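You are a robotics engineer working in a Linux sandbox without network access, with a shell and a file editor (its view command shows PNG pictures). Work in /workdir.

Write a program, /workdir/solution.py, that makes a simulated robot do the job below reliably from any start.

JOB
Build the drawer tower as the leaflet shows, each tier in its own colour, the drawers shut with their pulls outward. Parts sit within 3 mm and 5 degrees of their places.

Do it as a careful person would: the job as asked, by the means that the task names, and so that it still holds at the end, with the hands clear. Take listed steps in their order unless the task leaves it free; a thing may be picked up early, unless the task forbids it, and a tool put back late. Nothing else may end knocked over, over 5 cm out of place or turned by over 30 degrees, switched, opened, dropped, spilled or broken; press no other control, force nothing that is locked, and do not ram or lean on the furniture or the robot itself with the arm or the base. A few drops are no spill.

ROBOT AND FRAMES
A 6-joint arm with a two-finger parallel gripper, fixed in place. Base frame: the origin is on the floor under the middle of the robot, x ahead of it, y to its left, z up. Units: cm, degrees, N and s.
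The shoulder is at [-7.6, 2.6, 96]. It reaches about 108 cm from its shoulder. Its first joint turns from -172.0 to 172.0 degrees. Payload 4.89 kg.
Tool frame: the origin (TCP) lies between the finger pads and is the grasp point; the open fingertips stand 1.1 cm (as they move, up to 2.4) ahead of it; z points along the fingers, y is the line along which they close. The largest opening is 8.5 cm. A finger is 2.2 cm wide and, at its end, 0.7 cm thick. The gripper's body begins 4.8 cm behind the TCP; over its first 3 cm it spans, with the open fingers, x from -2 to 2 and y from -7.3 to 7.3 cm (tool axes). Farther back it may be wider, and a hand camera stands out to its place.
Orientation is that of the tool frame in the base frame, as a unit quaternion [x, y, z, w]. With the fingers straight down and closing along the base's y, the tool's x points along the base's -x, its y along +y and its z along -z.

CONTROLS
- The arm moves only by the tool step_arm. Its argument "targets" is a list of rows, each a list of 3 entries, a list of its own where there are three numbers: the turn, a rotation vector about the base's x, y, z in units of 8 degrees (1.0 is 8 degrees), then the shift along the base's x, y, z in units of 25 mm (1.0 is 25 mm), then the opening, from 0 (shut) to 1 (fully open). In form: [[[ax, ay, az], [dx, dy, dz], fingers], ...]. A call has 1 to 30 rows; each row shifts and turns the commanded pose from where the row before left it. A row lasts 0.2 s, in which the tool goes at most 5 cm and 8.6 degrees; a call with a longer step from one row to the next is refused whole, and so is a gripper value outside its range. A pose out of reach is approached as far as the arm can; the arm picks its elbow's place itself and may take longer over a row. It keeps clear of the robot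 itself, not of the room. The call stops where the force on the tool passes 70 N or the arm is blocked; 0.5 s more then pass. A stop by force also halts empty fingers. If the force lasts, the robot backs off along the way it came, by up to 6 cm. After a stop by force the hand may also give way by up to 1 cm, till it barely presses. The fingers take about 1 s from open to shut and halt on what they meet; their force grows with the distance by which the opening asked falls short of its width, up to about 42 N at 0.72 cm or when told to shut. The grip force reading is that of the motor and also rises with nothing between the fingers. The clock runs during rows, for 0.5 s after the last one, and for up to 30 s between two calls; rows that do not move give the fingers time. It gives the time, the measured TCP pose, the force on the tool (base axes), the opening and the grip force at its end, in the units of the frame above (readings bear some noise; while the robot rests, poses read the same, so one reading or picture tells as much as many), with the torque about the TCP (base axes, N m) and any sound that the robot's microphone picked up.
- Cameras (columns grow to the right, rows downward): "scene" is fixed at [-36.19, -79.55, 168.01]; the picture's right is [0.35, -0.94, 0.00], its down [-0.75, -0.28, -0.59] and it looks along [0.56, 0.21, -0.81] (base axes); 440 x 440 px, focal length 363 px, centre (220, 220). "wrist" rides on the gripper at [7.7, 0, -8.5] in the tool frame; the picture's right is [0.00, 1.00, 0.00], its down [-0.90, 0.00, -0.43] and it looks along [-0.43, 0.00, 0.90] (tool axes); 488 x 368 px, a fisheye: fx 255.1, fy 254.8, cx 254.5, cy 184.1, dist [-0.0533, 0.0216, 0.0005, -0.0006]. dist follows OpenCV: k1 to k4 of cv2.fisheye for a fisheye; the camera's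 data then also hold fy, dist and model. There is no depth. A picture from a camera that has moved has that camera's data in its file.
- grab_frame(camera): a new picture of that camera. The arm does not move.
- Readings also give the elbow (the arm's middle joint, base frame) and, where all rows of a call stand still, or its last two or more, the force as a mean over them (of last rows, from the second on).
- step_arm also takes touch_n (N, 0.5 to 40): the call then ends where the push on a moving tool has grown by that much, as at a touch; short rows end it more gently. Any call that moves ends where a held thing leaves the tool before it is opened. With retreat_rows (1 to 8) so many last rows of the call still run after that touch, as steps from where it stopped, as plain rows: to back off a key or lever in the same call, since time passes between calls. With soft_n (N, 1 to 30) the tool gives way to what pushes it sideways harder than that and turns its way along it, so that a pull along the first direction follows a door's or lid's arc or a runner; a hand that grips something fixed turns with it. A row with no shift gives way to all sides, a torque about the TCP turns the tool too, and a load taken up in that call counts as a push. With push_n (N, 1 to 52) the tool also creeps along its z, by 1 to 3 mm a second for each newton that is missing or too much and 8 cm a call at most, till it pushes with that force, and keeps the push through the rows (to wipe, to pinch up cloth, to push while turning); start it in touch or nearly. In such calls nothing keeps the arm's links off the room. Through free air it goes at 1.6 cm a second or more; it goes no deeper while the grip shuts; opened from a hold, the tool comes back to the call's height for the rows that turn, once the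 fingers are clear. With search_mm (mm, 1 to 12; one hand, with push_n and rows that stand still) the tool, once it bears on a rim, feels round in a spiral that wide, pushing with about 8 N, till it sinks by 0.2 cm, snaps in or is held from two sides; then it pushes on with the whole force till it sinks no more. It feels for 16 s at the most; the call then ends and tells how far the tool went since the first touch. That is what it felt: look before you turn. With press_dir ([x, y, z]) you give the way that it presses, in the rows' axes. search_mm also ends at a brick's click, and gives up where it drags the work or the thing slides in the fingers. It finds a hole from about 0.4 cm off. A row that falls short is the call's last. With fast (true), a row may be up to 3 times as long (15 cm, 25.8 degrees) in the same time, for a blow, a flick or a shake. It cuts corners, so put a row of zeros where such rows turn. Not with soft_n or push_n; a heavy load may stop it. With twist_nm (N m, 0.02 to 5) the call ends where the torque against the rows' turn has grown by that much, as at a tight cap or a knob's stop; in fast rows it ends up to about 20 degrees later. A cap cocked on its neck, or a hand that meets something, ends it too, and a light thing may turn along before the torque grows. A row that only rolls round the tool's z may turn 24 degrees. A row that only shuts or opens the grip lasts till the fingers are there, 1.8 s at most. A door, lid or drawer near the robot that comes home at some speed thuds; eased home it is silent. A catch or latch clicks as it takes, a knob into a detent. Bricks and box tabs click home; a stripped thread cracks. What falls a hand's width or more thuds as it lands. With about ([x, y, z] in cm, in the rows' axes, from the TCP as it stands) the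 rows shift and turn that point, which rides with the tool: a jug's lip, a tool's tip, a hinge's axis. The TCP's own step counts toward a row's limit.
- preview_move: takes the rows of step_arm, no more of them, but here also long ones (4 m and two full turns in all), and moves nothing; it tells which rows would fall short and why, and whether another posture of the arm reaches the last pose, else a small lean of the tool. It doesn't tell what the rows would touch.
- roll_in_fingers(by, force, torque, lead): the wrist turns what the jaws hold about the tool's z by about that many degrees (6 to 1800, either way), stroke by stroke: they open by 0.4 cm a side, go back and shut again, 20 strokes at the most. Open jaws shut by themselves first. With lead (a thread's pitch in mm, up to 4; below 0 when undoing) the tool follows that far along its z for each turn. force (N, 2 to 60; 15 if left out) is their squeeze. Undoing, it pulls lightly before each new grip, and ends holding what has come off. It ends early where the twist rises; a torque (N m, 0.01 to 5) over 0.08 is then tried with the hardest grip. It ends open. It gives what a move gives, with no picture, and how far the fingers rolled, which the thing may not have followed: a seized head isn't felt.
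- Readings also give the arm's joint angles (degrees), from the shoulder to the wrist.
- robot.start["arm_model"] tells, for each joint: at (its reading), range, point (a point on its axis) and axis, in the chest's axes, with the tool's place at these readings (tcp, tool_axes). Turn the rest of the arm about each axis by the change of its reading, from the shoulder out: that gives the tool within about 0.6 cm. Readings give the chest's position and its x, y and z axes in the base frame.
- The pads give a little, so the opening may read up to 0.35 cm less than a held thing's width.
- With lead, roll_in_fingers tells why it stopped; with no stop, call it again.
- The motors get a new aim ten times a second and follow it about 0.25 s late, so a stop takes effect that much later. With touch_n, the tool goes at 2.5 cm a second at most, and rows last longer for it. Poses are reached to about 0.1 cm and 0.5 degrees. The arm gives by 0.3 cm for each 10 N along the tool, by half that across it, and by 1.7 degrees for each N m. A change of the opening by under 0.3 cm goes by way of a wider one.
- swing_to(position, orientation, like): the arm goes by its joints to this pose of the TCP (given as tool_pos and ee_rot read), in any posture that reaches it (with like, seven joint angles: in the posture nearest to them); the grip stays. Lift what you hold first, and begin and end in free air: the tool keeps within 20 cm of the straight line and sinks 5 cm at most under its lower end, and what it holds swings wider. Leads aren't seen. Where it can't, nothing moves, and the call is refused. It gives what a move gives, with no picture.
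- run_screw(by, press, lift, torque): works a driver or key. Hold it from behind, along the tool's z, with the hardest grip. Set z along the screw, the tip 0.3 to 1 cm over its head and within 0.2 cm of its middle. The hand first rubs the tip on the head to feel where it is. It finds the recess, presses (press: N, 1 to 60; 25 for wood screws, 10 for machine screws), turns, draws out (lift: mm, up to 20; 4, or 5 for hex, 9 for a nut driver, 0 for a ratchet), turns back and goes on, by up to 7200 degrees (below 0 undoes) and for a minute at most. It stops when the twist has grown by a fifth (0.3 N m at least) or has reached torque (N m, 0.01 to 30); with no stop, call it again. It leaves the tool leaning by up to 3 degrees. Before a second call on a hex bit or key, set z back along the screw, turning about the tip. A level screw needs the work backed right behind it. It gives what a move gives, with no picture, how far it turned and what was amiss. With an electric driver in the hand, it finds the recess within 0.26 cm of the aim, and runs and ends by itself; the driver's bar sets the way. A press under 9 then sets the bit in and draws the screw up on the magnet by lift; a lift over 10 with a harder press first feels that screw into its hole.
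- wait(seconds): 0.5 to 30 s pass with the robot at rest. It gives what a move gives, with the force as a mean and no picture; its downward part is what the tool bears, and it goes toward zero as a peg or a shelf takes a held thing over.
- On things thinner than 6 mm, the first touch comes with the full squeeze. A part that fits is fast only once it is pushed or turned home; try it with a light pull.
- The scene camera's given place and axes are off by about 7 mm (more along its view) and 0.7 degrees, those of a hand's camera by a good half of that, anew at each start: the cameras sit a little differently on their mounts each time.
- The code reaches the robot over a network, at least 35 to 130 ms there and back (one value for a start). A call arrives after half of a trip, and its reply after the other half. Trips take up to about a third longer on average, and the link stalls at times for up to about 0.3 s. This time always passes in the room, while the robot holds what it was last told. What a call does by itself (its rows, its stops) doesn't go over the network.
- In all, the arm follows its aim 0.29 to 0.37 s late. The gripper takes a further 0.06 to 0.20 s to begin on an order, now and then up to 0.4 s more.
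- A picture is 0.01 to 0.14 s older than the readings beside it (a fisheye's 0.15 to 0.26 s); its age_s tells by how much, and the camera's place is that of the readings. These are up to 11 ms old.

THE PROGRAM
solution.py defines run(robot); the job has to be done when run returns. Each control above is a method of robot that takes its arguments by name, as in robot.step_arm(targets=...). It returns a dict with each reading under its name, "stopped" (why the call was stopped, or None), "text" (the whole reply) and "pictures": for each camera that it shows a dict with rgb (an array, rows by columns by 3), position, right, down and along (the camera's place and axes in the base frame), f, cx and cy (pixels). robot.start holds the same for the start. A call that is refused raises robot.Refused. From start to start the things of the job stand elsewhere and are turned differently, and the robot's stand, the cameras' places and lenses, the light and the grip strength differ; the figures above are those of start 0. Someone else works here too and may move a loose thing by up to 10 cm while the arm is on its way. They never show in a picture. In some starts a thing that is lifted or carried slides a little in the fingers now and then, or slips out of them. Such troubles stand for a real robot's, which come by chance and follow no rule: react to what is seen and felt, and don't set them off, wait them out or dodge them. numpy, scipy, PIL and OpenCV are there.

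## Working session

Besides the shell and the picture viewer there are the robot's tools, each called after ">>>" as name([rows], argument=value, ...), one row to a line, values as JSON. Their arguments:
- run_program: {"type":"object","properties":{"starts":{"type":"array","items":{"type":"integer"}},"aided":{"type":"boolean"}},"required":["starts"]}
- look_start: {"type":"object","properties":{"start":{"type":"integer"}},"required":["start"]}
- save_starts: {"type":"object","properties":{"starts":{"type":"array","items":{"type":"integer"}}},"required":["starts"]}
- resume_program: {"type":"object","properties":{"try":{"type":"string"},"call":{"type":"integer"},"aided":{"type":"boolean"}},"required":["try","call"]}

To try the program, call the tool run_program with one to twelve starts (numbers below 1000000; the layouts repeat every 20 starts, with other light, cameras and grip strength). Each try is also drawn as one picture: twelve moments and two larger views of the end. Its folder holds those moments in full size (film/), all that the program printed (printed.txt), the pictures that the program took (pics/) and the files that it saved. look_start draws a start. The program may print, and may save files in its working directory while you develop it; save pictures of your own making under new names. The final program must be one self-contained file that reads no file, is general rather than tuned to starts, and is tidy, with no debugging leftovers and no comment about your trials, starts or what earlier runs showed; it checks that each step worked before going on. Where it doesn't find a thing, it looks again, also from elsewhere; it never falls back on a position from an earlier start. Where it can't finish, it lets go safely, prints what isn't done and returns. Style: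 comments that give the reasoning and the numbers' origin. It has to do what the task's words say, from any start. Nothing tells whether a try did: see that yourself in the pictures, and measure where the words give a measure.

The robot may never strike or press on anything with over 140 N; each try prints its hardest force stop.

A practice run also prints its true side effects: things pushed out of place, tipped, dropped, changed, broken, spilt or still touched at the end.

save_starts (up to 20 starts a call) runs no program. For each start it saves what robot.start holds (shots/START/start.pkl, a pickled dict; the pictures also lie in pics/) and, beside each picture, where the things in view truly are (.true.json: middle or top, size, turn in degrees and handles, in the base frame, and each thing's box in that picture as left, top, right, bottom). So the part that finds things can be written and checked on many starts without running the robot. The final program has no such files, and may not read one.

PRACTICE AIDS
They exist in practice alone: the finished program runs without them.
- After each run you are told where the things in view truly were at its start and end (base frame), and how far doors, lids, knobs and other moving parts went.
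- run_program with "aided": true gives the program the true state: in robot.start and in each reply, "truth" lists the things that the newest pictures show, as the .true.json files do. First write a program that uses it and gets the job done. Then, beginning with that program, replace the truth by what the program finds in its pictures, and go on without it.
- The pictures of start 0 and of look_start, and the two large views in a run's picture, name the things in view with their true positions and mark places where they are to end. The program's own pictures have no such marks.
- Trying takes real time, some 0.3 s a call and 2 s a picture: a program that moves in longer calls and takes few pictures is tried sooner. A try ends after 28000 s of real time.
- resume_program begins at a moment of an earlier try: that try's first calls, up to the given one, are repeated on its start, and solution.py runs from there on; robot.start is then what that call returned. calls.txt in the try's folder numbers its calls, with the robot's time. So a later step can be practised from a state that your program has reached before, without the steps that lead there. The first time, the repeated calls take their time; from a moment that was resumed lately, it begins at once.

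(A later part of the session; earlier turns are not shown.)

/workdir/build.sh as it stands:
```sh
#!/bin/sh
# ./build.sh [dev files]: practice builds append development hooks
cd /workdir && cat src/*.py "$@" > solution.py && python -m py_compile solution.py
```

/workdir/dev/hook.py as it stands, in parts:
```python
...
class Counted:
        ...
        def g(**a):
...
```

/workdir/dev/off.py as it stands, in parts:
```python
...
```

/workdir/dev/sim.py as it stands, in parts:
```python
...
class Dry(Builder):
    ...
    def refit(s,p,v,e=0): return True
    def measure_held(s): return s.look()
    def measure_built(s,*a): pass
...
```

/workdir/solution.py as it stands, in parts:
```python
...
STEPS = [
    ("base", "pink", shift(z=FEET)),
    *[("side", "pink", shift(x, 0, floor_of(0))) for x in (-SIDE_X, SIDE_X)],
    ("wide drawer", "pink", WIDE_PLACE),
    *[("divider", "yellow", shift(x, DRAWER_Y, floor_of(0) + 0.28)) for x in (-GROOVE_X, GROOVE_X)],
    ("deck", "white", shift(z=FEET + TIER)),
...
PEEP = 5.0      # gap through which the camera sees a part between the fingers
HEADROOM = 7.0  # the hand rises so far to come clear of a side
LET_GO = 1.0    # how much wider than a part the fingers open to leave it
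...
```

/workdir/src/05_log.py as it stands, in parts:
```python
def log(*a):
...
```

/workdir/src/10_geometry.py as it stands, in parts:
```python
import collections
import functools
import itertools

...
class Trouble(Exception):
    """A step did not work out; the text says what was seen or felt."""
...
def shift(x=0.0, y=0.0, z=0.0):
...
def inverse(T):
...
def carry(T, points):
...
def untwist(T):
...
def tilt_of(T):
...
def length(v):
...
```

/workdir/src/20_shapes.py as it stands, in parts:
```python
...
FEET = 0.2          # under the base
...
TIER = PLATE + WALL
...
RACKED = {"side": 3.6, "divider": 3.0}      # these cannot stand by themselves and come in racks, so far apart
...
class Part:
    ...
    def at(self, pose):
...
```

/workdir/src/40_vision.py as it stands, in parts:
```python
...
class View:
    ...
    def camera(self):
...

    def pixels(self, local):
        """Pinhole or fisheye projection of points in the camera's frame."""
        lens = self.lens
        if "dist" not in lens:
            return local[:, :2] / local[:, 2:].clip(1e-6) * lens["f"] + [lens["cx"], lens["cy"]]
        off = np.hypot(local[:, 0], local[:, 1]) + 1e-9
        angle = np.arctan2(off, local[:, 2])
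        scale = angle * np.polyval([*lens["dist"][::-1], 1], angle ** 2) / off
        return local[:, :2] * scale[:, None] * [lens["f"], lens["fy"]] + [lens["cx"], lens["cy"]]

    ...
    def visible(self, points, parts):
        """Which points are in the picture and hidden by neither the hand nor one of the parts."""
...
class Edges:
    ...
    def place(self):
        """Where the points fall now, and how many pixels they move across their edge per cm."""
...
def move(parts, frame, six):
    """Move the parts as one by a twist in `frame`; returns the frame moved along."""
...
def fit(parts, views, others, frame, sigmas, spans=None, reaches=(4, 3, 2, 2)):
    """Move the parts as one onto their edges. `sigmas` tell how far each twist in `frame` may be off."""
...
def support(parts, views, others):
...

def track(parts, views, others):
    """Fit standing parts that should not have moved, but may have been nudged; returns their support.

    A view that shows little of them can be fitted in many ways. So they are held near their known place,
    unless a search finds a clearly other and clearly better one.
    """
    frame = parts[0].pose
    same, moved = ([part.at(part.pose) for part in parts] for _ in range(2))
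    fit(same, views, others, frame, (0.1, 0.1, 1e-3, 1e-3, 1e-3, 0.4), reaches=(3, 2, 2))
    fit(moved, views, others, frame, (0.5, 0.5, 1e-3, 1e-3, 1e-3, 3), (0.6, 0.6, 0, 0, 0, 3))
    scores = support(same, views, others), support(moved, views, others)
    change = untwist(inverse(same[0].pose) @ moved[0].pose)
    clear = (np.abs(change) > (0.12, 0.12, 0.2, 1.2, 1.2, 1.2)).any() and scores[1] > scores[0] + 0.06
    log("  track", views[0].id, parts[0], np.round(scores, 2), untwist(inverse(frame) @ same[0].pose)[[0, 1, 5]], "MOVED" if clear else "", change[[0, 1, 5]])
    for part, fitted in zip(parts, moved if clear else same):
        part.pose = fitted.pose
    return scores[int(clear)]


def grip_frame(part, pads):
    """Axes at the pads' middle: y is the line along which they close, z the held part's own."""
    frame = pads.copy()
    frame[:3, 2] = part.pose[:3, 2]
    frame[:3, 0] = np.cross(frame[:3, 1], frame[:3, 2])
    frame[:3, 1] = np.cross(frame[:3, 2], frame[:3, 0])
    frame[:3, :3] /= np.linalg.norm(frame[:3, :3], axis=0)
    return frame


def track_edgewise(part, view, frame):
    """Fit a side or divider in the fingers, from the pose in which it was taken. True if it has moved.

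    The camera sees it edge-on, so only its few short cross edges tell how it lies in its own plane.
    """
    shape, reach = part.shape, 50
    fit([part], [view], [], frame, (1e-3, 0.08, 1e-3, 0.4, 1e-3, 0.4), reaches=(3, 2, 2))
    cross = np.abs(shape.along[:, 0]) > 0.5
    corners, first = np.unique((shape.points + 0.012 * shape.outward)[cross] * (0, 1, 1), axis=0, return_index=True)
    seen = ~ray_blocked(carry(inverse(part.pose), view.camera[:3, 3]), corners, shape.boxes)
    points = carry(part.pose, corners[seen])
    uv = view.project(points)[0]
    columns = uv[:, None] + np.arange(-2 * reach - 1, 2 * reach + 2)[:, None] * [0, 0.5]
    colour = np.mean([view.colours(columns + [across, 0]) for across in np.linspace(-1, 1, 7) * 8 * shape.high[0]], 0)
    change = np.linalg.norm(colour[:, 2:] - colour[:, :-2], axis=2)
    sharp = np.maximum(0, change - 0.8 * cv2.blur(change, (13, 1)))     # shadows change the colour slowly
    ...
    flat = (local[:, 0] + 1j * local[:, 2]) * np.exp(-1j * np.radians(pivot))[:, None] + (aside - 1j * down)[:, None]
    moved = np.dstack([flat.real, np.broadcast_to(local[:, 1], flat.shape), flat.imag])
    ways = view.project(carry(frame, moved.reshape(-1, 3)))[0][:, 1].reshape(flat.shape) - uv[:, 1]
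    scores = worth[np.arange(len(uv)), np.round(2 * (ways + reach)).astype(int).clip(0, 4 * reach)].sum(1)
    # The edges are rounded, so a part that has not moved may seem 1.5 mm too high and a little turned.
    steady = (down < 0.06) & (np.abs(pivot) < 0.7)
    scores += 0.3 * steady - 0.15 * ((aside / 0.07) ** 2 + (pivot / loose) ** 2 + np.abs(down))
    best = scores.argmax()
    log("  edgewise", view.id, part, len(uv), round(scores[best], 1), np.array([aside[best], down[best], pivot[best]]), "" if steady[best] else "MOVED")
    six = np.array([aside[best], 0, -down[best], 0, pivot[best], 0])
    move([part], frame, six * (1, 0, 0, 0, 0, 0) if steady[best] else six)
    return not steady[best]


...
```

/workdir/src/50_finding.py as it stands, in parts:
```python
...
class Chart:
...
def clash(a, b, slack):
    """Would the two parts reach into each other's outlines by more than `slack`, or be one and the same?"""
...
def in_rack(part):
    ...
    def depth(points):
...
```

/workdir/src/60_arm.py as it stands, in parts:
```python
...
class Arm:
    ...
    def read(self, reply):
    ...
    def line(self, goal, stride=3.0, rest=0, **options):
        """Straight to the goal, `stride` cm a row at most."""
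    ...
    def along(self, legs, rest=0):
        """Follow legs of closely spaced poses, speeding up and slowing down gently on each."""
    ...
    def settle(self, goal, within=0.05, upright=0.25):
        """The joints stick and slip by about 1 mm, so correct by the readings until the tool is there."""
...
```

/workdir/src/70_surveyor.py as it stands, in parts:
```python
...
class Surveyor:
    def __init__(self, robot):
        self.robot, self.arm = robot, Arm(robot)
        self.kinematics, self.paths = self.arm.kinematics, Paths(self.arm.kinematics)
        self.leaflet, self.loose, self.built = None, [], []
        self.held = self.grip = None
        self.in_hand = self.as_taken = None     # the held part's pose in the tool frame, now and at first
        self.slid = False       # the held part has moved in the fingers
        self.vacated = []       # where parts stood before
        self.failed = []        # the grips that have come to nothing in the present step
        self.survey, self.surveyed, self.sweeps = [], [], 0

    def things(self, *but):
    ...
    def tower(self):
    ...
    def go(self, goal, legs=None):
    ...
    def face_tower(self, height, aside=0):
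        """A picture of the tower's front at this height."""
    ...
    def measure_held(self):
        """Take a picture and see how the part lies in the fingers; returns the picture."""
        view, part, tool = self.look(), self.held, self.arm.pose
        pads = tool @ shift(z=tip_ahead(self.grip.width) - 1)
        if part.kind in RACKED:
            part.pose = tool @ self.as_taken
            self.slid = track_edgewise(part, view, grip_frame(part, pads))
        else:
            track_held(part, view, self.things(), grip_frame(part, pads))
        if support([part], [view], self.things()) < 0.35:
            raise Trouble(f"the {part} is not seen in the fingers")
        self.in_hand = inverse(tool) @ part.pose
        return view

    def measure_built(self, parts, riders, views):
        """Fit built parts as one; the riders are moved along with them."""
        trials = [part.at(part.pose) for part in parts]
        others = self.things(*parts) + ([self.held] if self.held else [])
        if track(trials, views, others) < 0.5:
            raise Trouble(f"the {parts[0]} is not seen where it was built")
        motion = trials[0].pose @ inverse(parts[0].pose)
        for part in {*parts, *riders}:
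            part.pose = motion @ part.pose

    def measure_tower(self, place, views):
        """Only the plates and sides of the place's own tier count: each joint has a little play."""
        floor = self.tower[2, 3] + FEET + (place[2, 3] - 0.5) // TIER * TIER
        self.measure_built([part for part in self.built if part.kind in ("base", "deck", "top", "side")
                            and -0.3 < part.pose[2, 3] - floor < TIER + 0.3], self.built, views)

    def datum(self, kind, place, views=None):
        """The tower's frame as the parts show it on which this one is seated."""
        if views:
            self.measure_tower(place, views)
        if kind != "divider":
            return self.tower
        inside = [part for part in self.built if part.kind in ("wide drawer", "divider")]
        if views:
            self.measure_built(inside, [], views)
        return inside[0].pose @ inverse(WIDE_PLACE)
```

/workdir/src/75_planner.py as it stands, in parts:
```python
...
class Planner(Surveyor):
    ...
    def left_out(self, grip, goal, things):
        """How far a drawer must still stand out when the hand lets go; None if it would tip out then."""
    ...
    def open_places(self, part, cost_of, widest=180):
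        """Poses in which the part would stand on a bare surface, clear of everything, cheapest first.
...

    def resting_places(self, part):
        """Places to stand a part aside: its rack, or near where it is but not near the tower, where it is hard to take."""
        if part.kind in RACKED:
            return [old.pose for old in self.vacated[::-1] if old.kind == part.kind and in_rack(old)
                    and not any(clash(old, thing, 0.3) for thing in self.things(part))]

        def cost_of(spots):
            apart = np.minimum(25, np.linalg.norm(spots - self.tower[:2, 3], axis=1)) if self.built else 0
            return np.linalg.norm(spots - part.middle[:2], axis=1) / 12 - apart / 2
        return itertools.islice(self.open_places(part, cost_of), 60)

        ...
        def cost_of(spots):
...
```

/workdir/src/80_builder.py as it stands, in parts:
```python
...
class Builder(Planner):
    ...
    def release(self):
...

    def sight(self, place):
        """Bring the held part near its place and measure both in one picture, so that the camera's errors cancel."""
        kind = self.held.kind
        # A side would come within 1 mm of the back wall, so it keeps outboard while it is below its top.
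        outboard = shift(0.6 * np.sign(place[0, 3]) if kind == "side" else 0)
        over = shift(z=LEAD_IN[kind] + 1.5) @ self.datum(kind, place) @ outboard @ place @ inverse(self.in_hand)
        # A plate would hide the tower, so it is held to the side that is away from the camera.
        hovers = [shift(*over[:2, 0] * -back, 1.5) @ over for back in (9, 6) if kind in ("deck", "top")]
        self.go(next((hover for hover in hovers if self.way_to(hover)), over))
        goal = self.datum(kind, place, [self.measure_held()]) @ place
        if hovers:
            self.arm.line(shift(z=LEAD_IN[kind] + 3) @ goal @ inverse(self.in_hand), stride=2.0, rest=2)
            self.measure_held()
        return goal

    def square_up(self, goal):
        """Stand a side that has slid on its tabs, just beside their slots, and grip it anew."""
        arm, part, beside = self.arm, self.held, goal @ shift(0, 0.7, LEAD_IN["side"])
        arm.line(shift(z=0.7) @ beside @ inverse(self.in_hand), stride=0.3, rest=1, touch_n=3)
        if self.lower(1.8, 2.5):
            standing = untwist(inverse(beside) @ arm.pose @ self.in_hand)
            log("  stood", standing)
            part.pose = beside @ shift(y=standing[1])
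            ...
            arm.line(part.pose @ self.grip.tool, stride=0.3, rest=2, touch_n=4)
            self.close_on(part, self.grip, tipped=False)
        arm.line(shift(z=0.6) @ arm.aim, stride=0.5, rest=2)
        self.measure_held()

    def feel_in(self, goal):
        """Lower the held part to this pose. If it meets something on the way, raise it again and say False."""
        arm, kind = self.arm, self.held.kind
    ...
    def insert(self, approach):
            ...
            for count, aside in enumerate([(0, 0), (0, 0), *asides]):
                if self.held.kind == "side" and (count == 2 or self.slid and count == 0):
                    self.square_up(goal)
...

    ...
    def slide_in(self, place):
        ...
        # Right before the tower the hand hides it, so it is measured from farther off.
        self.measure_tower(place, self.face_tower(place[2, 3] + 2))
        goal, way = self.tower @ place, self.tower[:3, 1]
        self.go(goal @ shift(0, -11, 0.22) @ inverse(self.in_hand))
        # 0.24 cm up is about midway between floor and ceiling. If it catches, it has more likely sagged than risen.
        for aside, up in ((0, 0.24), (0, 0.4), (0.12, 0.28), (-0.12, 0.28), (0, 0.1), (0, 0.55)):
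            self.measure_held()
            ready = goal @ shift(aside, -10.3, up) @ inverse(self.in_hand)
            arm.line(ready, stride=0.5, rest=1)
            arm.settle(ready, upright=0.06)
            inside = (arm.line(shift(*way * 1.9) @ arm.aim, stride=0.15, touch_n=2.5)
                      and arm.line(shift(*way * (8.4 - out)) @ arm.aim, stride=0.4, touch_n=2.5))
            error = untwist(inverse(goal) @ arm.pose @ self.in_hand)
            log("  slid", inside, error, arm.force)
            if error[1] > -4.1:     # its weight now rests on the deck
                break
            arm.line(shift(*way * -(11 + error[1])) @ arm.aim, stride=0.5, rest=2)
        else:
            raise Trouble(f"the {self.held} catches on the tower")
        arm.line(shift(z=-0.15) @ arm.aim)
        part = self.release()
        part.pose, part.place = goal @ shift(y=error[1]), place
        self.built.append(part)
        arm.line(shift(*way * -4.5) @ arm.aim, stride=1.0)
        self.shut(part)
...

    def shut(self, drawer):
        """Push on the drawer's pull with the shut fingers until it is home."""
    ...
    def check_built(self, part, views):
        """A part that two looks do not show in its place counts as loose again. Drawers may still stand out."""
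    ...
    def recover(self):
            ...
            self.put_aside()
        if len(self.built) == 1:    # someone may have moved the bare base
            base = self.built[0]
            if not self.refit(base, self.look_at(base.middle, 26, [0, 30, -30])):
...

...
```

```bash
cd /workdir && python - <<'X'
def sub(f,old,new):
    s=open(f).read(); assert s.count(old)==1,(f,old,s.count(old)); open(f,'w').write(s.replace(old,new))
def between(f,a,b,new):
    s=open(f).read(); i=s.index(a); j=s.index(b,i); open(f,'w').write(s[:i]+new+s[j:])
sub('src/10_geometry.py',"import collections\n","import collections\nimport copy\n")
between('src/40_vision.py',"def track(parts","def grip_frame",'''def steady_fit(parts, views, others):
    """Copies of standing parts, fitted as one but held near their known place."""
    trials = [part.at(part.pose) for part in parts]
    fit(trials, views, others, parts[0].pose, (0.1, 0.1, 1e-3, 1e-3, 1e-3, 0.4), reaches=(3, 2, 2))
    return trials


def nudge_of(parts, views, others):
    """The motion by which standing parts have been pushed out of their known place.

    A view that shows little of them can be fitted in many ways, so only a clearly better place counts.
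    """
    frame, same, moved = parts[0].pose, steady_fit(parts, views, others), [part.at(part.pose) for part in parts]
    fit(moved, views, others, frame, (0.5, 0.5, 1e-3, 1e-3, 1e-3, 3), (0.8, 0.8, 0, 0, 0, 3))
    scores = support(same, views, others), support(moved, views, others)
    change = untwist(inverse(same[0].pose) @ moved[0].pose)
    clear = (np.abs(change) > (0.12, 0.12, 0.2, 1.2, 1.2, 1.2)).any() and scores[1] > scores[0] + 0.08
    log("  nudge", views[0].id, np.round(scores, 2), "MOVED", change[[0, 1, 5]]) if clear else None
    return moved[0].pose @ inverse(frame) if clear else np.eye(4)


''')
sub('src/40_vision.py','''    def pixels(self, local):''','''    def imagined_from(self, tool):
        """The same camera with the tool elsewhere, to tell what it would see."""
        view = copy.copy(self)
        view.tool, view.given = tool, tool @ inverse(self.tool) @ self.given
        return view

    def pixels(self, local):''')
sub('src/40_vision.py','''    fit([part], [view], [], frame, (1e-3, 0.08, 1e-3, 0.4, 1e-3, 0.4), reaches=(3, 2, 2))
''','''    view.before = part.pose  # log
    fit([part], [view], [], frame, (1e-3, 0.08, 1e-3, 0.4, 1e-3, 0.4), reaches=(3, 2, 2))
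''')
sub('src/40_vision.py','''"" if steady[best] else "MOVED")''','''"" if steady[best] else "MOVED", untwist(inverse(view.before) @ part.pose)[[0, 4, 5]])''')
between('src/70_surveyor.py',"    def measure_built(","    def datum(",'''    def measure_built(self, parts, riders, views):
        """Fit built parts as one; the riders, which include them, are moved along."""
        held = [self.held] if self.held else []
        move(riders, np.eye(4), untwist(nudge_of(riders, views, self.things(*riders) + held)))
        others = self.things(*parts) + held
        trials = steady_fit(parts, views, others)
        score = support(trials, views, others)
        log("  track", views[0].id, parts[0], round(score, 2), untwist(inverse(parts[0].pose) @ trials[0].pose)[[0, 1, 5]])
        if score < 0.45:
            raise Trouble(f"the {parts[0]} is not seen where it was built")
        move(riders, np.eye(4), untwist(trials[0].pose @ inverse(parts[0].pose)))

    def tier_at(self, place):
        """The plates and sides round this place. Only they count, as each joint has a little play."""
        floor = self.tower[2, 3] + FEET + (place[2, 3] - 0.5) // TIER * TIER
        return [part for part in self.built
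                if part.kind in ("base", "deck", "top", "side") and -0.3 < part.pose[2, 3] - floor < TIER + 0.3]

''')
sub('src/70_surveyor.py',"            self.measure_tower(place, views)\n","            self.measure_built(self.tier_at(place), self.built, views)\n")
sub('src/70_surveyor.py',"self.measure_built(inside, [], views)","self.measure_built(inside, inside, views)")
sub('src/70_surveyor.py','''        self.in_hand = inverse(tool) @ part.pose
        return view
''','''        self.in_hand, self.held_view = inverse(tool) @ part.pose, view
        return view
''')
sub('src/70_surveyor.py',"self.held = self.grip = None","self.held = self.grip = self.held_view = None")
sub('src/80_builder.py',"self.measure_tower(place, self.face_tower(place[2, 3] + 2))\n        goal, way = self.tower @ place, self.tower[:3, 1]",
 'goal, way = self.datum("small drawer", place, self.face_tower(place[2, 3] + 2)) @ place, self.tower[:3, 1]')
sub('src/80_builder.py','''        # A plate would hide the tower, so it is held to the side that is away from the camera.
        hovers = [shift(*over[:2, 0] * -back, 1.5) @ over for back in (9, 6) if kind in ("deck", "top")]
''','''        hovers = self.vantages(over, self.tier_at(place)[1:]) if kind in ("deck", "top") else []
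''')
sub('src/80_builder.py','''    def sight(self, place):''','''    def vantages(self, over, parts):
        """A held plate hides what is under it. These poses beside `over` leave most of the parts in view."""
        points = np.vstack([carry(part.pose, part.shape.points[::3]) for part in parts])

        def worth(tool):
            seen = self.held_view.imagined_from(tool).visible(points, [self.held.at(tool @ self.in_hand)])
            return seen.mean() - length(between(over, tool)) / 100
        return sorted((shift(x, y, 1) @ over for x, y in itertools.product(range(-12, 13, 3), repeat=2)), key=worth)[:-12:-1]

    def sight(self, place):''')
sub('src/80_builder.py','''        arm.line(shift(z=0.6) @ arm.aim, stride=0.5, rest=2)
        self.measure_held()
''','''        arm.line(shift(z=0.6) @ arm.aim, stride=0.5, rest=2)
        self.measure_held()
        if self.slid:       # a slide that is only imagined would make it seem home when it stands on its tabs
            self.in_hand = self.as_taken
''')
sub('src/80_builder.py','(count == 2 or self.slid and count == 0)','(count == 2 or self.slid)')
between('src/80_builder.py',"        # 0.24 cm up is about midway","        arm.line(shift(z=-0.15) @ arm.aim)",'''        # 0.24 cm up is about midway between floor and ceiling. If it catches, it has more likely sagged than risen.
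        for inward, up in ((0.05, 0.27), (0.17, 0.38), (0.05, 0.45), (0.1, 0.12), (-0.08, 0.3), (0.28, 0.3), (0.1, 0.6)):
            self.measure_held()
            ready = shift(*outward * -inward) @ goal @ shift(0, -10.3, up) @ inverse(self.in_hand)
            arm.line(ready, stride=0.5, rest=1)
            arm.settle(ready, upright=0.06)
            # Its back is past the sides' front edges from 9.3 cm on, and reaches the deck's middle rib at 8.8 cm.
            if advance(8.4, 0.15) or 0 < 9.15 - depth():
                for _ in range(5):
                    if advance(out, 0.4 if depth() < 8.5 else 0.15) or depth() < 4.1:
                        break
                    if depth() > 8.5:
                        arm.line(shift(*outward * 0.09 - way * 0.25) @ arm.aim, stride=0.15, rest=1)
            if depth() < 4.1:       # its weight now rests on the deck
                break
            arm.line(shift(*way * (depth() - 11)) @ arm.aim, stride=0.5, rest=2)
        else:
            raise Trouble(f"the {self.held} catches on the tower")
        there = goal @ shift(y=-depth())
''')
X
sed -n '/def slide_in/,/def shut/p' src/80_builder.py
```

```text
    def slide_in(self, place):
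        """Put the held drawer most of the way into its opening, let go, and push it shut."""
        arm = self.arm
        out = self.left_out(self.grip, self.tower @ place, self.things()) or 3.8
        # Right before the tower the hand hides it, so it is measured from farther off.
        goal, way = self.datum("small drawer", place, self.face_tower(place[2, 3] + 2)) @ place, self.tower[:3, 1]
        self.go(goal @ shift(0, -11, 0.22) @ inverse(self.in_hand))
        # 0.24 cm up is about midway between floor and ceiling. If it catches, it has more likely sagged than risen.
        for inward, up in ((0.05, 0.27), (0.17, 0.38), (0.05, 0.45), (0.1, 0.12), (-0.08, 0.3), (0.28, 0.3), (0.1, 0.6)):
            self.measure_held()
            ready = shift(*outward * -inward) @ goal @ shift(0, -10.3, up) @ inverse(self.in_hand)
            arm.line(ready, stride=0.5, rest=1)
            arm.settle(ready, upright=0.06)
            # Its back is past the sides' front edges from 9.3 cm on, and reaches the deck's middle rib at 8.8 cm.
            if advance(8.4, 0.15) or 0 < 9.15 - depth():
                for _ in range(5):
                    if advance(out, 0.4 if depth() < 8.5 else 0.15) or depth() < 4.1:
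                        break
                    if depth() > 8.5:
                        arm.line(shift(*outward * 0.09 - way * 0.25) @ arm.aim, stride=0.15, rest=1)
            if depth() < 4.1:       # its weight now rests on the deck
                break
            arm.line(shift(*way * (depth() - 11)) @ arm.aim, stride=0.5, rest=2)
        else:
            raise Trouble(f"the {self.held} catches on the tower")
        there = goal @ shift(y=-depth())
        arm.line(shift(z=-0.15) @ arm.aim)
        part = self.release()
        part.pose, part.place = goal @ shift(y=error[1]), place
        self.built.append(part)
        arm.line(shift(*way * -4.5) @ arm.aim, stride=1.0)
        self.shut(part)
        self.check_built(part, self.face_tower(place[2, 3] + 2))

    def shut(self, drawer):
```

```bash
cd /workdir && cat > /tmp/ed.py <<'X'
def sub(f,old,new):
    f='/workdir/src/'+[g for g in __import__('os').listdir('/workdir/src') if g.startswith(f)][0]
    s=open(f).read(); assert s.count(old)==1,(f,old,s.count(old)); open(f,'w').write(s.replace(old,new))
def span(f,a,b,new):
    f='/workdir/src/'+[g for g in __import__('os').listdir('/workdir/src') if g.startswith(f)][0]
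    s=open(f).read(); i=s.index(a); j=s.index(b,i) if b else len(s); open(f,'w').write(s[:i]+new+s[j:])
X
cp /tmp/ed.py dev/ed.py; python - <<'X'
exec(open('/workdir/dev/ed.py').read())
span('80',"    def slide_in(","    def shut(",'''    def thread(self, goal, outward, out):
        """Push the held drawer on till it stands `out` or catches on the tower's front; returns how far it stands out.

        Its back passes the sides' front edges at 9.45 cm and the start of the deck's middle rib at 8.8 cm.
        Between these it can be eased outward, away from the rib, without catching on the side.
        """
        arm, way, left = self.arm, goal[:3, 1], 10.3
        for _ in range(8):
            early = left > 8.55
            arm.line(shift(*way * (left - (8.3 if early else out))) @ arm.aim, stride=0.15 if early else 0.4, touch_n=2.5)
            left = -untwist(inverse(goal) @ arm.pose @ self.in_hand)[1]
            log("  slid", untwist(inverse(goal) @ arm.pose @ self.in_hand), arm.force)
            if not BALANCED < left < 9.15:
                break
            if left > 8.55:
                arm.line(shift(*outward * 0.09 - way * 0.25) @ arm.aim, stride=0.15, rest=1)
                left += 0.25
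        return left

    def slide_in(self, place):
        """Put the held drawer most of the way into its opening, let go, and push it shut."""
        arm = self.arm
        out = self.left_out(self.grip, self.tower @ place, self.things()) or 3.8
        # Right before the tower the hand hides it, so it is measured from farther off.
        goal = self.datum("small drawer", place, self.face_tower(place[2, 3] + 2)) @ place
        way, outward = goal[:3, 1], goal[:3, 0] * np.sign(place[0, 3])
        self.go(goal @ shift(0, -11, 0.25) @ inverse(self.in_hand))
        # It has about 1 mm to spare on each side, and 2 mm above and below when it is 0.24 cm up.
        for inward, up in ((0.05, 0.27), (0.17, 0.38), (0.05, 0.45), (0.1, 0.12), (-0.08, 0.3), (0.28, 0.3), (0.1, 0.6)):
            self.measure_held()
            ready = shift(*outward * -inward) @ goal @ shift(0, -10.3, up) @ inverse(self.in_hand)
            arm.line(ready, stride=0.5, rest=1)
            arm.settle(ready, upright=0.06)
            left = self.thread(goal, outward, out)
            if left < BALANCED:
                break
            arm.line(shift(*way * (left - 11)) @ arm.aim, stride=0.5, rest=2)
        else:
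            raise Trouble(f"the {self.held} catches on the tower")
        arm.line(shift(z=-0.15) @ arm.aim)
        part = self.release()
        part.pose, part.place = goal @ shift(y=-left), place
        self.built.append(part)
        arm.line(shift(*way * -4.5) @ arm.aim, stride=1.0)
        self.shut(part)
        self.check_built(part, self.face_tower(place[2, 3] + 2))

''')
sub('65',"HEADROOM = 7.0 ","BALANCED = 4.1  # a drawer that stands out less than this has its weight on the deck\nHEADROOM = 7.0 ")
span('75',"    def resting_places(","        def cost_of(spots):\n            apart",'''    def resting_places(self, part):
        """Places to stand a part aside: where it or its like stood, or in the open but not near the tower."""
        former = [old.pose for old in self.vacated[::-1] if old.kind == part.kind and tilt_of(old.pose) < 3
                  and (in_rack(old) or part.kind not in RACKED) and not any(clash(old, thing, -0.3) for thing in self.things(part))]
        if part.kind in RACKED:
            return iter(former)

''')
sub('75',"        return itertools.islice(self.open_places(part, cost_of), 60)","        return itertools.chain(former[:1], itertools.islice(self.open_places(part, cost_of), 60))")
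sub('80','''        if len(self.built) == 1:    # someone may have moved the bare base
''','''        if len(self.built) > 1:
            place = STEPS[min(len(self.built), len(STEPS) - 1)][2]
            self.datum("tower", place, self.face_tower(place[2, 3], 25) + self.face_tower(place[2, 3], -25))
        if len(self.built) == 1:    # someone may have moved the bare base
''')
X
sed -n '/def resting_places/,/def tower_sites/p' src/75_planner.py
```

```text
    def resting_places(self, part):
        """Places to stand a part aside: where it or its like stood, or in the open but not near the tower."""
        former = [old.pose for old in self.vacated[::-1] if old.kind == part.kind and tilt_of(old.pose) < 3
                  and (in_rack(old) or part.kind not in RACKED) and not any(clash(old, thing, -0.3) for thing in self.things(part))]
        if part.kind in RACKED:
            return iter(former)

        def cost_of(spots):
            apart = np.minimum(25, np.linalg.norm(spots - self.tower[:2, 3], axis=1)) if self.built else 0
            return np.linalg.norm(spots - part.middle[:2], axis=1) / 12 - apart / 2
        return itertools.chain(former[:1], itertools.islice(self.open_places(part, cost_of), 60))

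    def tower_sites(self, base):
```

```bash
cd /workdir && python - <<'X'
exec(open('/workdir/dev/ed.py').read())
sub('75',"clash(old, thing, -0.3)","clash(old, thing, 0)")
sub('80','''            self.datum("tower", place, self.face_tower(place[2, 3], 25) + self.face_tower(place[2, 3], -25))''',
'''            views = self.face_tower(place[2, 3], 25) + self.face_tower(place[2, 3], -25)
            self.measure_built(self.tier_at(place), self.built, views)''')
X
sed -i 's/    def measure_held(s): return s.look()/    def measure_held(s): s.held_view=s.survey[0]; return s.look()/' dev/sim.py
cat > dev/sum.py <<'X'
# one line per start: what happened at each step
import sys,re,glob
for a in sys.argv[1:]:
  for d in sorted(glob.glob('/workdir/runs/%s*'%a)):
    out=d.split('/')[-1]+':'
    for l in open(d+'/log.txt'):
        w=l.split(); n=re.findall(r'-?\d+\.?\d*(?:e-?\d+)?',l)
        if not w: continue
        if w[0]=='STEP': out+=' |%s'%w[1]
        elif w[0]=='seat': out+=' S%.1f'%float(n[2])
        elif w[0]=='slid': out+=' D%.1f'%-float(n[1]) if abs(float(n[1])+8.3)>.2 else ''
        elif w[0]=='nudge': out+=' NUDGE'
        elif 'MOVED' in l: out+=' m'
        elif w[0]=='stood': out+=' sq'
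        elif w[0] in('LOST','SOUND'): out+=' '+w[0]
        elif w[0]=='TROUBLE': out+=' T(%s)'%' '.join(w[1:-3])[:60]
    print(out)
X
python dev/sum.py 029; timeout 500 python dev/sim.py 2; ./build.sh dev/hook.py
```

```text
029_start0: |0 |1 S0.6 S0.0 |2 m sq m S0.8 S0.6 sq S0.7 S0.7 S0.7 S0.0 |3 S0.2 |4 S0.1 |5 m S0.1 |6 m S0.7 S0.7 S0.8 S0.8 S0.7 S0.8 S0.8 S0.8 S0.8 S0.8 S0.8 S0.7 S0.7 S0.8 S0.8 S0.7 S0.7 S0.7 S0.7 S0.8 S0.8 S0.8 T(the white deck does not go in) T(there is nowhere to put the white deck) T(there is nowhere to put the white deck) T(there is nowhere to put the white deck) T(there is nowhere to put the white deck) T(there is nowhere to put the white deck) T(there is nowhere to put the white deck)
029_start14: |0 |1 S-0.0 |2 S0.5 S-0.0 |3 S0.1 |4 S0.1 |5 m S0.1 |6 S0.0 |7 m sq S0.0 |8 S0.7 S0.6 sq m S-0.2 |9 S0.0 |10 S0.0 |11 m sq m S-0.6 |12 S0.1 |13 D8.9 D8.8 D8.8 D3.2 |14 D3.2 |15 D3.8 |16 m D3.3 |17 S0.1
029_start3: |0 |1 S0.0 |2 m m sq S0.0 |3 S0.1 |4 S0.1 |5 S0.1 |6 S0.1 |7 S0.0 |8 S0.0 |9 S0.0 |10 m sq S-0.0 |11 S-0.0 |12 S0.0 |13 m D8.8 D8.8 D8.9 D9.4 D9.4 D9.4 T(the white small drawer catches on the tower) m D9.0 D9.0 D9.5 D9.5 D8.9 T(the white small drawer catches on the tower) m D8.9 D3.4 |14 D3.7 |15 m D9.4 D8.9 D8.9 D9.5 D9.5 D8.9 T(the blue small drawer catches on the tower) D8.9 D8.9 D8.9 D3.9 |16 m D9.5 D3.7 |17 m m S0.3
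2 ok (array([81.,  5.]), 0) robot s 687 cpu 44 [(0.0,), 3.0, 6.0, 0.0, 0.0, 0.0, 0.0, 0.0, 1.0, 0.0, 0.0, 0.0, 0.0, (0.0,), 1.5, (1.0,), 1.5, 0.5, 0.5, 3.0] []
```

>>> run_program(starts=[0,2,15,18])

```text
start 0: the program ran to its end; ended at 1141 s after 654 calls; force stops 0; side effects: none; picture: runs/030_start0/film.png
truly, at the start (base frame, cm): tower base middle [34.6, -65.7, 77.8], turned -137.0 degrees; side panel middle [18.9, -98.1, 78.6], turned 135.0 degrees; side panel middle [16.3, -95.5, 78.6], turned 135.0 degrees; wide drawer middle [51.7, -53.7, 77.6], turned -50.0 degrees; divider middle [3.7, -82.9, 77.3], turned 135.0 degrees; divider middle [1.6, -80.8, 77.3], turned 135.0 degrees; deck middle [50.6, -32.1, 78.2], turned -50.0 degrees; side panel middle [13.8, -93.0, 78.6], turned 135.0 degrees; side panel middle [11.2, -90.4, 78.6], turned 135.0 degrees; small drawer middle [31.0, -100.3, 77.1], turned -110.0 degrees; small drawer middle [25.8, -86.0, 77.6], turned 142.0 degrees; deck middle [61.8, -45.2, 78.2], turned -50.0 degrees; side panel middle [8.7, -87.9, 78.6], turned 135.0 degrees; side panel middle [6.1, -85.3, 78.6], turned 135.0 degrees; small drawer middle [25.3, -54.1, 77.1], turned -97.0 degrees; small drawer middle [10.7, -70.1, 77.6], turned 162.0 degrees
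truly, at the end (base frame, cm): tower base middle [38.0, -62.9, 77.8], turned -138.0 degrees; side panel middle [33.2, -67.3, 78.3], turned -138.0 degrees; side panel middle [42.9, -58.5, 78.3], turned -138.0 degrees; wide drawer middle [37.5, -62.3, 78.1], turned -138.0 degrees; deck middle [38.0, -63.0, 83.3], turned -138.0 degrees; side panel middle [33.2, -67.5, 83.7], turned -138.0 degrees; side panel middle [42.9, -58.6, 83.7], turned -138.0 degrees; small drawer middle [35.3, -64.5, 83.5], turned -138.0 degrees; small drawer middle [39.7, -60.3, 83.5], turned -137.0 degrees; deck middle [38.1, -63.1, 88.7], turned -138.0 degrees; side panel middle [33.2, -67.4, 89.1], turned -138.0 degrees; side panel middle [43.0, -58.7, 89.1], turned -138.0 degrees; small drawer middle [39.8, -60.4, 88.9], turned -138.0 degrees; small drawer middle [35.2, -64.4, 88.9], turned -138.0 degrees; tower lid middle [38.1, -63.1, 92.6], turned -138.0 degrees; pen cup middle [37.1, -66.7, 95.3], turned 43.0 degrees
The tower is built and its drawers are shut.

start 2: the program ran to its end; ended at 291 s after 134 calls; force stops 0; side effects: none; picture: runs/030_start2/film.png
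truly, at the start (base frame, cm): tower base middle [56.4, -68.7, 77.8], turned 1.0 degrees; side panel middle [36.6, -94.5, 78.6], turned 135.0 degrees; side panel middle [34.0, -92.0, 78.6], turned 135.0 degrees; wide drawer middle [67.7, -53.0, 77.6], turned -47.0 degrees; divider middle [21.4, -79.4, 77.3], turned 135.0 degrees; divider middle [19.3, -77.3, 77.3], turned 135.0 degrees; deck middle [65.7, -31.4, 78.2], turned -47.0 degrees; side panel middle [31.5, -89.4, 78.6], turned 135.0 degrees; side panel middle [28.9, -86.9, 78.6], turned 135.0 degrees; small drawer middle [44.2, -84.3, 77.6], turned 135.0 degrees; small drawer middle [38.1, -78.2, 77.6], turned 135.0 degrees; deck middle [77.4, -44.1, 78.2], turned -47.0 degrees; side panel middle [26.4, -84.4, 78.6], turned 135.0 degrees; side panel middle [23.8, -81.8, 78.6], turned 135.0 degrees; small drawer middle [27.4, -68.4, 77.6], turned -67.0 degrees; small drawer middle [42.5, -55.3, 77.1], turned -7.0 degrees
truly, at the end (base frame, cm): tower base middle [55.1, -64.4, 77.8], turned -143.0 degrees; side panel middle [36.6, -94.5, 78.6], turned 135.0 degrees; side panel middle [34.0, -92.0, 78.6], turned 135.0 degrees; wide drawer middle [67.7, -53.0, 77.6], turned -47.0 degrees; divider middle [21.4, -79.4, 77.3], turned 135.0 degrees; divider middle [19.3, -77.3, 77.3], turned 135.0 degrees; deck middle [65.7, -31.4, 78.2], turned -47.0 degrees; side panel middle [31.5, -89.5, 78.6], turned 135.0 degrees; side panel middle [28.9, -86.9, 78.6], turned 135.0 degrees; small drawer middle [44.2, -84.3, 77.6], turned 135.0 degrees; small drawer middle [38.1, -78.2, 77.6], turned 135.0 degrees; deck middle [77.4, -44.1, 78.2], turned -47.0 degrees; side panel middle [26.4, -84.4, 78.6], turned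 135.0 degrees; side panel middle [23.8, -81.8, 78.6], turned 135.0 degrees; small drawer middle [27.4, -68.4, 77.6], turned -67.0 degrees; small drawer middle [42.5, -55.3, 77.1], turned -7.0 degrees
Trouble: the pink side is not seen in the fingers.
Trouble: the pink side is not seen in the fingers.
Trouble: the pink side is not seen in the fingers.
Trouble: the pink side is not seen in the fingers.
Trouble: the pink side is not seen in the fingers.
Trouble: the pink side is not seen in the fingers.
Trouble: the pink side is not seen in the fingers.
Stopped: 7 tries in a row failed. Not done: pink side, pink side, pink wide drawer, yellow divider, yellow divider, white deck, white side, white side, blue deck, blue side, blue side, blue top, white small drawer, white small drawer, blue small drawer, blue small drawer, pink cup.

start 15: the program ran to its end; ended at 1051 s after 583 calls; force stops 0; side effects: none; picture: runs/030_start15/film.png
truly, at the start (base frame, cm): tower base middle [45.1, -67.2, 77.8], turned 58.0 degrees; side panel middle [26.5, -96.1, 78.6], turned 131.0 degrees; side panel middle [24.1, -93.4, 78.6], turned 131.0 degrees; wide drawer middle [59.7, -52.4, 77.6], turned -45.0 degrees; divider middle [12.5, -79.9, 77.3], turned 131.0 degrees; divider middle [10.5, -77.7, 77.3], turned 131.0 degrees; deck middle [56.9, -31.0, 78.2], turned -45.0 degrees; side panel middle [21.8, -90.7, 78.6], turned 131.0 degrees; side panel middle [19.4, -88.0, 78.6], turned 131.0 degrees; small drawer middle [34.0, -84.0, 77.6], turned 67.0 degrees; small drawer middle [26.7, -61.5, 77.1], turned -143.0 degrees; deck middle [69.0, -43.2, 78.2], turned -45.0 degrees; side panel middle [17.1, -85.2, 78.6], turned 131.0 degrees; side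 panel middle [14.7, -82.5, 78.6], turned 131.0 degrees; small drawer middle [23.6, -73.4, 77.6], turned 131.0 degrees; small drawer middle [33.5, -49.1, 77.1], turned 166.0 degrees
truly, at the end (base frame, cm): tower base middle [47.1, -64.6, 77.8], turned -147.0 degrees; side panel middle [41.6, -68.2, 78.3], turned -147.0 degrees; side panel middle [52.6, -61.1, 78.3], turned -147.0 degrees; wide drawer middle [46.7, -64.0, 78.1], turned -147.0 degrees; deck middle [47.1, -64.7, 83.3], turned -147.0 degrees; side panel middle [41.6, -68.3, 83.7], turned -147.0 degrees; side panel middle [52.6, -61.2, 83.7], turned -147.0 degrees; small drawer middle [44.1, -65.6, 83.5], turned -147.0 degrees; small drawer middle [49.3, -62.3, 83.5], turned -147.0 degrees; deck middle [47.1, -64.7, 88.7], turned -147.0 degrees; side panel middle [41.6, -68.3, 89.1], turned -147.0 degrees; side panel middle [52.6, -61.2, 89.1], turned -147.0 degrees; small drawer middle [44.0, -65.7, 88.9], turned -147.0 degrees; small drawer middle [49.2, -62.4, 88.9], turned -147.0 degrees; tower lid middle [47.1, -64.7, 92.6], turned -147.0 degrees; pen cup middle [45.4, -68.1, 95.3], turned -58.0 degrees
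The tower is built and its drawers are shut.

start 18: the simulator could not run this start; take another
```

```bash
cd /workdir; python dev/sum.py 030_start0 030_start15; sed -n '/STEP 1 /,$p' runs/030_start2/log.txt | cut -c1-170 | head -24; ls runs/030_start2/v*; ls runs/030_start18 2>/dev/null | head -3
```

```text
030_start0: |0 |1 S0.0 |2 m sq S0.0 |3 S0.1 |4 S0.1 |5 S0.1 |6 S0.0 |7 S0.0 |8 S-0.0 |9 S0.0 |10 S-0.0 |11 m m sq S0.1 |12 S0.0 |13 |13 D3.4 |14 |14 D3.2 |15 D8.7 D3.7 |16 m m D3.8 |17 m S0.2
030_start15: |0 |1 S0.0 |2 m m sq S-0.0 |3 S0.1 |4 S0.1 |5 S0.1 |6 S0.0 |7 S0.2 |8 S0.0 |9 S0.0 |10 S0.0 |11 S-0.0 |12 S0.6 S0.0 |13 D3.4 |14 m |14 D3.4 |15 m D3.9 |16 D3.7 |17 S0.1
STEP 1 ('side', 'pink') 135.0 call 54
plan pink side 3.0 [-74.03  77.1   22.36 115.11 115.92  57.33] [-58.59  47.11  89.42 166.42  87.35  -4.6 ]
  refit 18 pink side 0.7 0.0 [-0.14 -0.14  0.   -0.    0.   -0.23]
  gripped 0.94 25.6 [-0.2   0.5   0.29] [ 0.09  0.07 -0.01 -0.05  0.2  -0.09]
  lifted 0.86 [ 0.09  0.29 -0.3 ] 151.8
  edgewise 19 pink side 8 4.5 [ 0.05 -0.1   0.  ]  [-0.03  0.1   0.05]
  edgewise 20 pink side 8 5.1 [ 0.03 -0.05  0.  ]  [-0.01  0.05  0.03]
TROUBLE the pink side is not seen in the fingers call 68 161.3
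  edgewise 21 pink side 8 4.1 [0.05 0.45 0.22] MOVED [ 0.01  0.01 -0.26]
  stood [ 0.13  0.07  0.14 -0.22 -0.16  0.24]
  gripped 0.87 26.0 [0.15 0.26 0.08] [-0.02  0.01 -0.04  0.3  -0.03 -0.07]
  edgewise 22 pink side 8 4.4 [-0.05 -0.1  -0.23]  [-0.02  0.06  0.22]
  seat [ 0.08 -0.01  0.03  0.24 -0.01  0.36] 0.87
  refit 24 pink base 0.92 68.0 [ 0.15  0.16 -0.01  0.    0.    0.03]
  refit 26 blue deck 0.83 45.2 [-0.   -0.03  0.    0.   -0.   -0.06]
  refit 27 blue top 0.91 36.0 [-0.13 -0.   -0.   -0.    0.   -0.02]
  refit 25 pink wide drawer 0.91 20.7 [-0.11 -0.1   0.    0.    0.    0.3 ]
  refit 25 blue small drawer 0.91 8.1 [-0.13 -0.09 -0.    0.    0.    0.3 ]
around [ 59.73 -59.45  77.  ] 3 lacking []
search: lacking []
plan pink side 3.0 [-74.12  77.52  21.46 114.58 115.96  57.48] [-58.41  47.09  89.48 166.47  87.42  -4.47]
  refit 28 pink side 0.67 0.0 [ 0.02 -0.06  0.    0.    0.   -0.12]
  gripped 0.92 25.3 [-2.67  3.44  0.34] [-0.07 -0.05 -0.01 -0.15 -0.1  -0.09]
  lifted 0.92 [-0.02  0.29 -0.22] 234.7
runs/030_start2/v001.pk
runs/030_start2/v002.pk
runs/030_start2/v003.pk
runs/030_start2/v004.pk
runs/030_start2/v005.pk
runs/030_start2/v006.pk
runs/030_start2/v007.pk
runs/030_start2/v008.pk
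runs/030_start2/v009.pk
runs/030_start2/v010.pk
runs/030_start2/v011.pk
runs/030_start2/v012.pk
runs/030_start2/v013.pk
runs/030_start2/v014.pk
runs/030_start2/v015.pk
runs/030_start2/v016.pk
runs/030_start2/v017.pk
runs/030_start2/v018.pk
runs/030_start2/v019.pk
runs/030_start2/v020.pk
runs/030_start2/v021.pk
runs/030_start2/v022.pk
runs/030_start2/v023.pk
runs/030_start2/v024.pk
runs/030_start2/v025.pk
runs/030_start2/v026.pk
runs/030_start2/v027.pk
runs/030_start2/v028.pk
runs/030_start2/v029.pk
runs/030_start2/v030.pk
runs/030_start2/v031.pk
runs/030_start2/v032.pk
runs/030_start2/v033.pk
runs/030_start2/v034.pk
log.txt
pics
printed.txt
```

```bash
cd /workdir && python dev/ov.py 030:2 18 19 20 29 -s 2 -c 2; tail -5 runs/030_start18/log.txt | cut -c1-150; cat runs/030_start18/printed.txt | tail; python dev/sum.py 030_start18;  sed -n '/STEP 1 /,$p' runs/030_start2/log.txt | cut -c1-170 | tail -12
```

```text
  held 129 blue small drawer 0.65 0.83  [ 0.09 -0.01 -0.08  0.13 -0.69  0.08]
  slid [-0.02 -9.6   0.25 -0.09  0.2  -0.29] [-0.7  1.5 -0.7]
  held 130 blue small drawer 0.74 0.88  [ 0.04 -0.02 -0.05 -0.02 -0.54  0.12]
  slid [-0.26 -8.2   0.38 -0.13  0.19  0.04] [-1.6  0.5 -0.2]
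  slid [-0.11 -3.79  0.39 -0.13  0.2   0.14] [-0.2 -0.7 -0.6]
Trouble: the white small drawer does not stand as it was last seen.
Trouble: the blue small drawer catches on the tower.
030_start18: |0 |1 S0.6 S0.1 |2 S0.6 S0.7 sq S0.7 S0.7 S0.0 |3 S4.7 S0.1 |4 S0.2 |5 S0.2 |6 S0.1 |7 S0.7 S0.7 sq m S0.7 S0.0 |8 S0.1 |9 S0.1 |10 S0.1 |11 S0.1 |12 S0.1 |13 T(the white small drawer does not stand as it was last seen) D2.9 |14 |14 D3.2 |15 D3.7 |16 |16 m D9.2 m D9.2 D9.2 D9.2 D9.3 D9.2 D9.3 T(the blue small drawer catches on the tower) m D9.6 D3.8
  edgewise 29 pink side 8 4.7 [-0.05 -0.15  0.  ]  [-0.01  0.11  0.12]
TROUBLE the pink side is not seen in the fingers call 112 234.7
  edgewise 30 pink side 8 4.8 [-0.07 -0.15  0.  ]  [-0.02 -0.01  0.21]
TROUBLE the pink side is not seen in the fingers call 115 241.8
  edgewise 31 pink side 8 4.8 [-0.03 -0.1   0.25]  [-0.01 -0.17  0.23]
TROUBLE the pink side is not seen in the fingers call 118 250.0
  edgewise 32 pink side 8 4.9 [-0.05 -0.15  0.  ]  [ 0.01 -0.13  0.2 ]
TROUBLE the pink side is not seen in the fingers call 121 257.2
  edgewise 33 pink side 8 4.7 [-0.03 -0.1   0.25]  [-0.03 -0.07  0.2 ]
TROUBLE the pink side is not seen in the fingers call 124 264.2
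  edgewise 34 pink side 8 4.6 [-0.05 -0.15  0.  ]  [-0.01 -0.18  0.13]
TROUBLE the pink side is not seen in the fingers call 127 271.2
```

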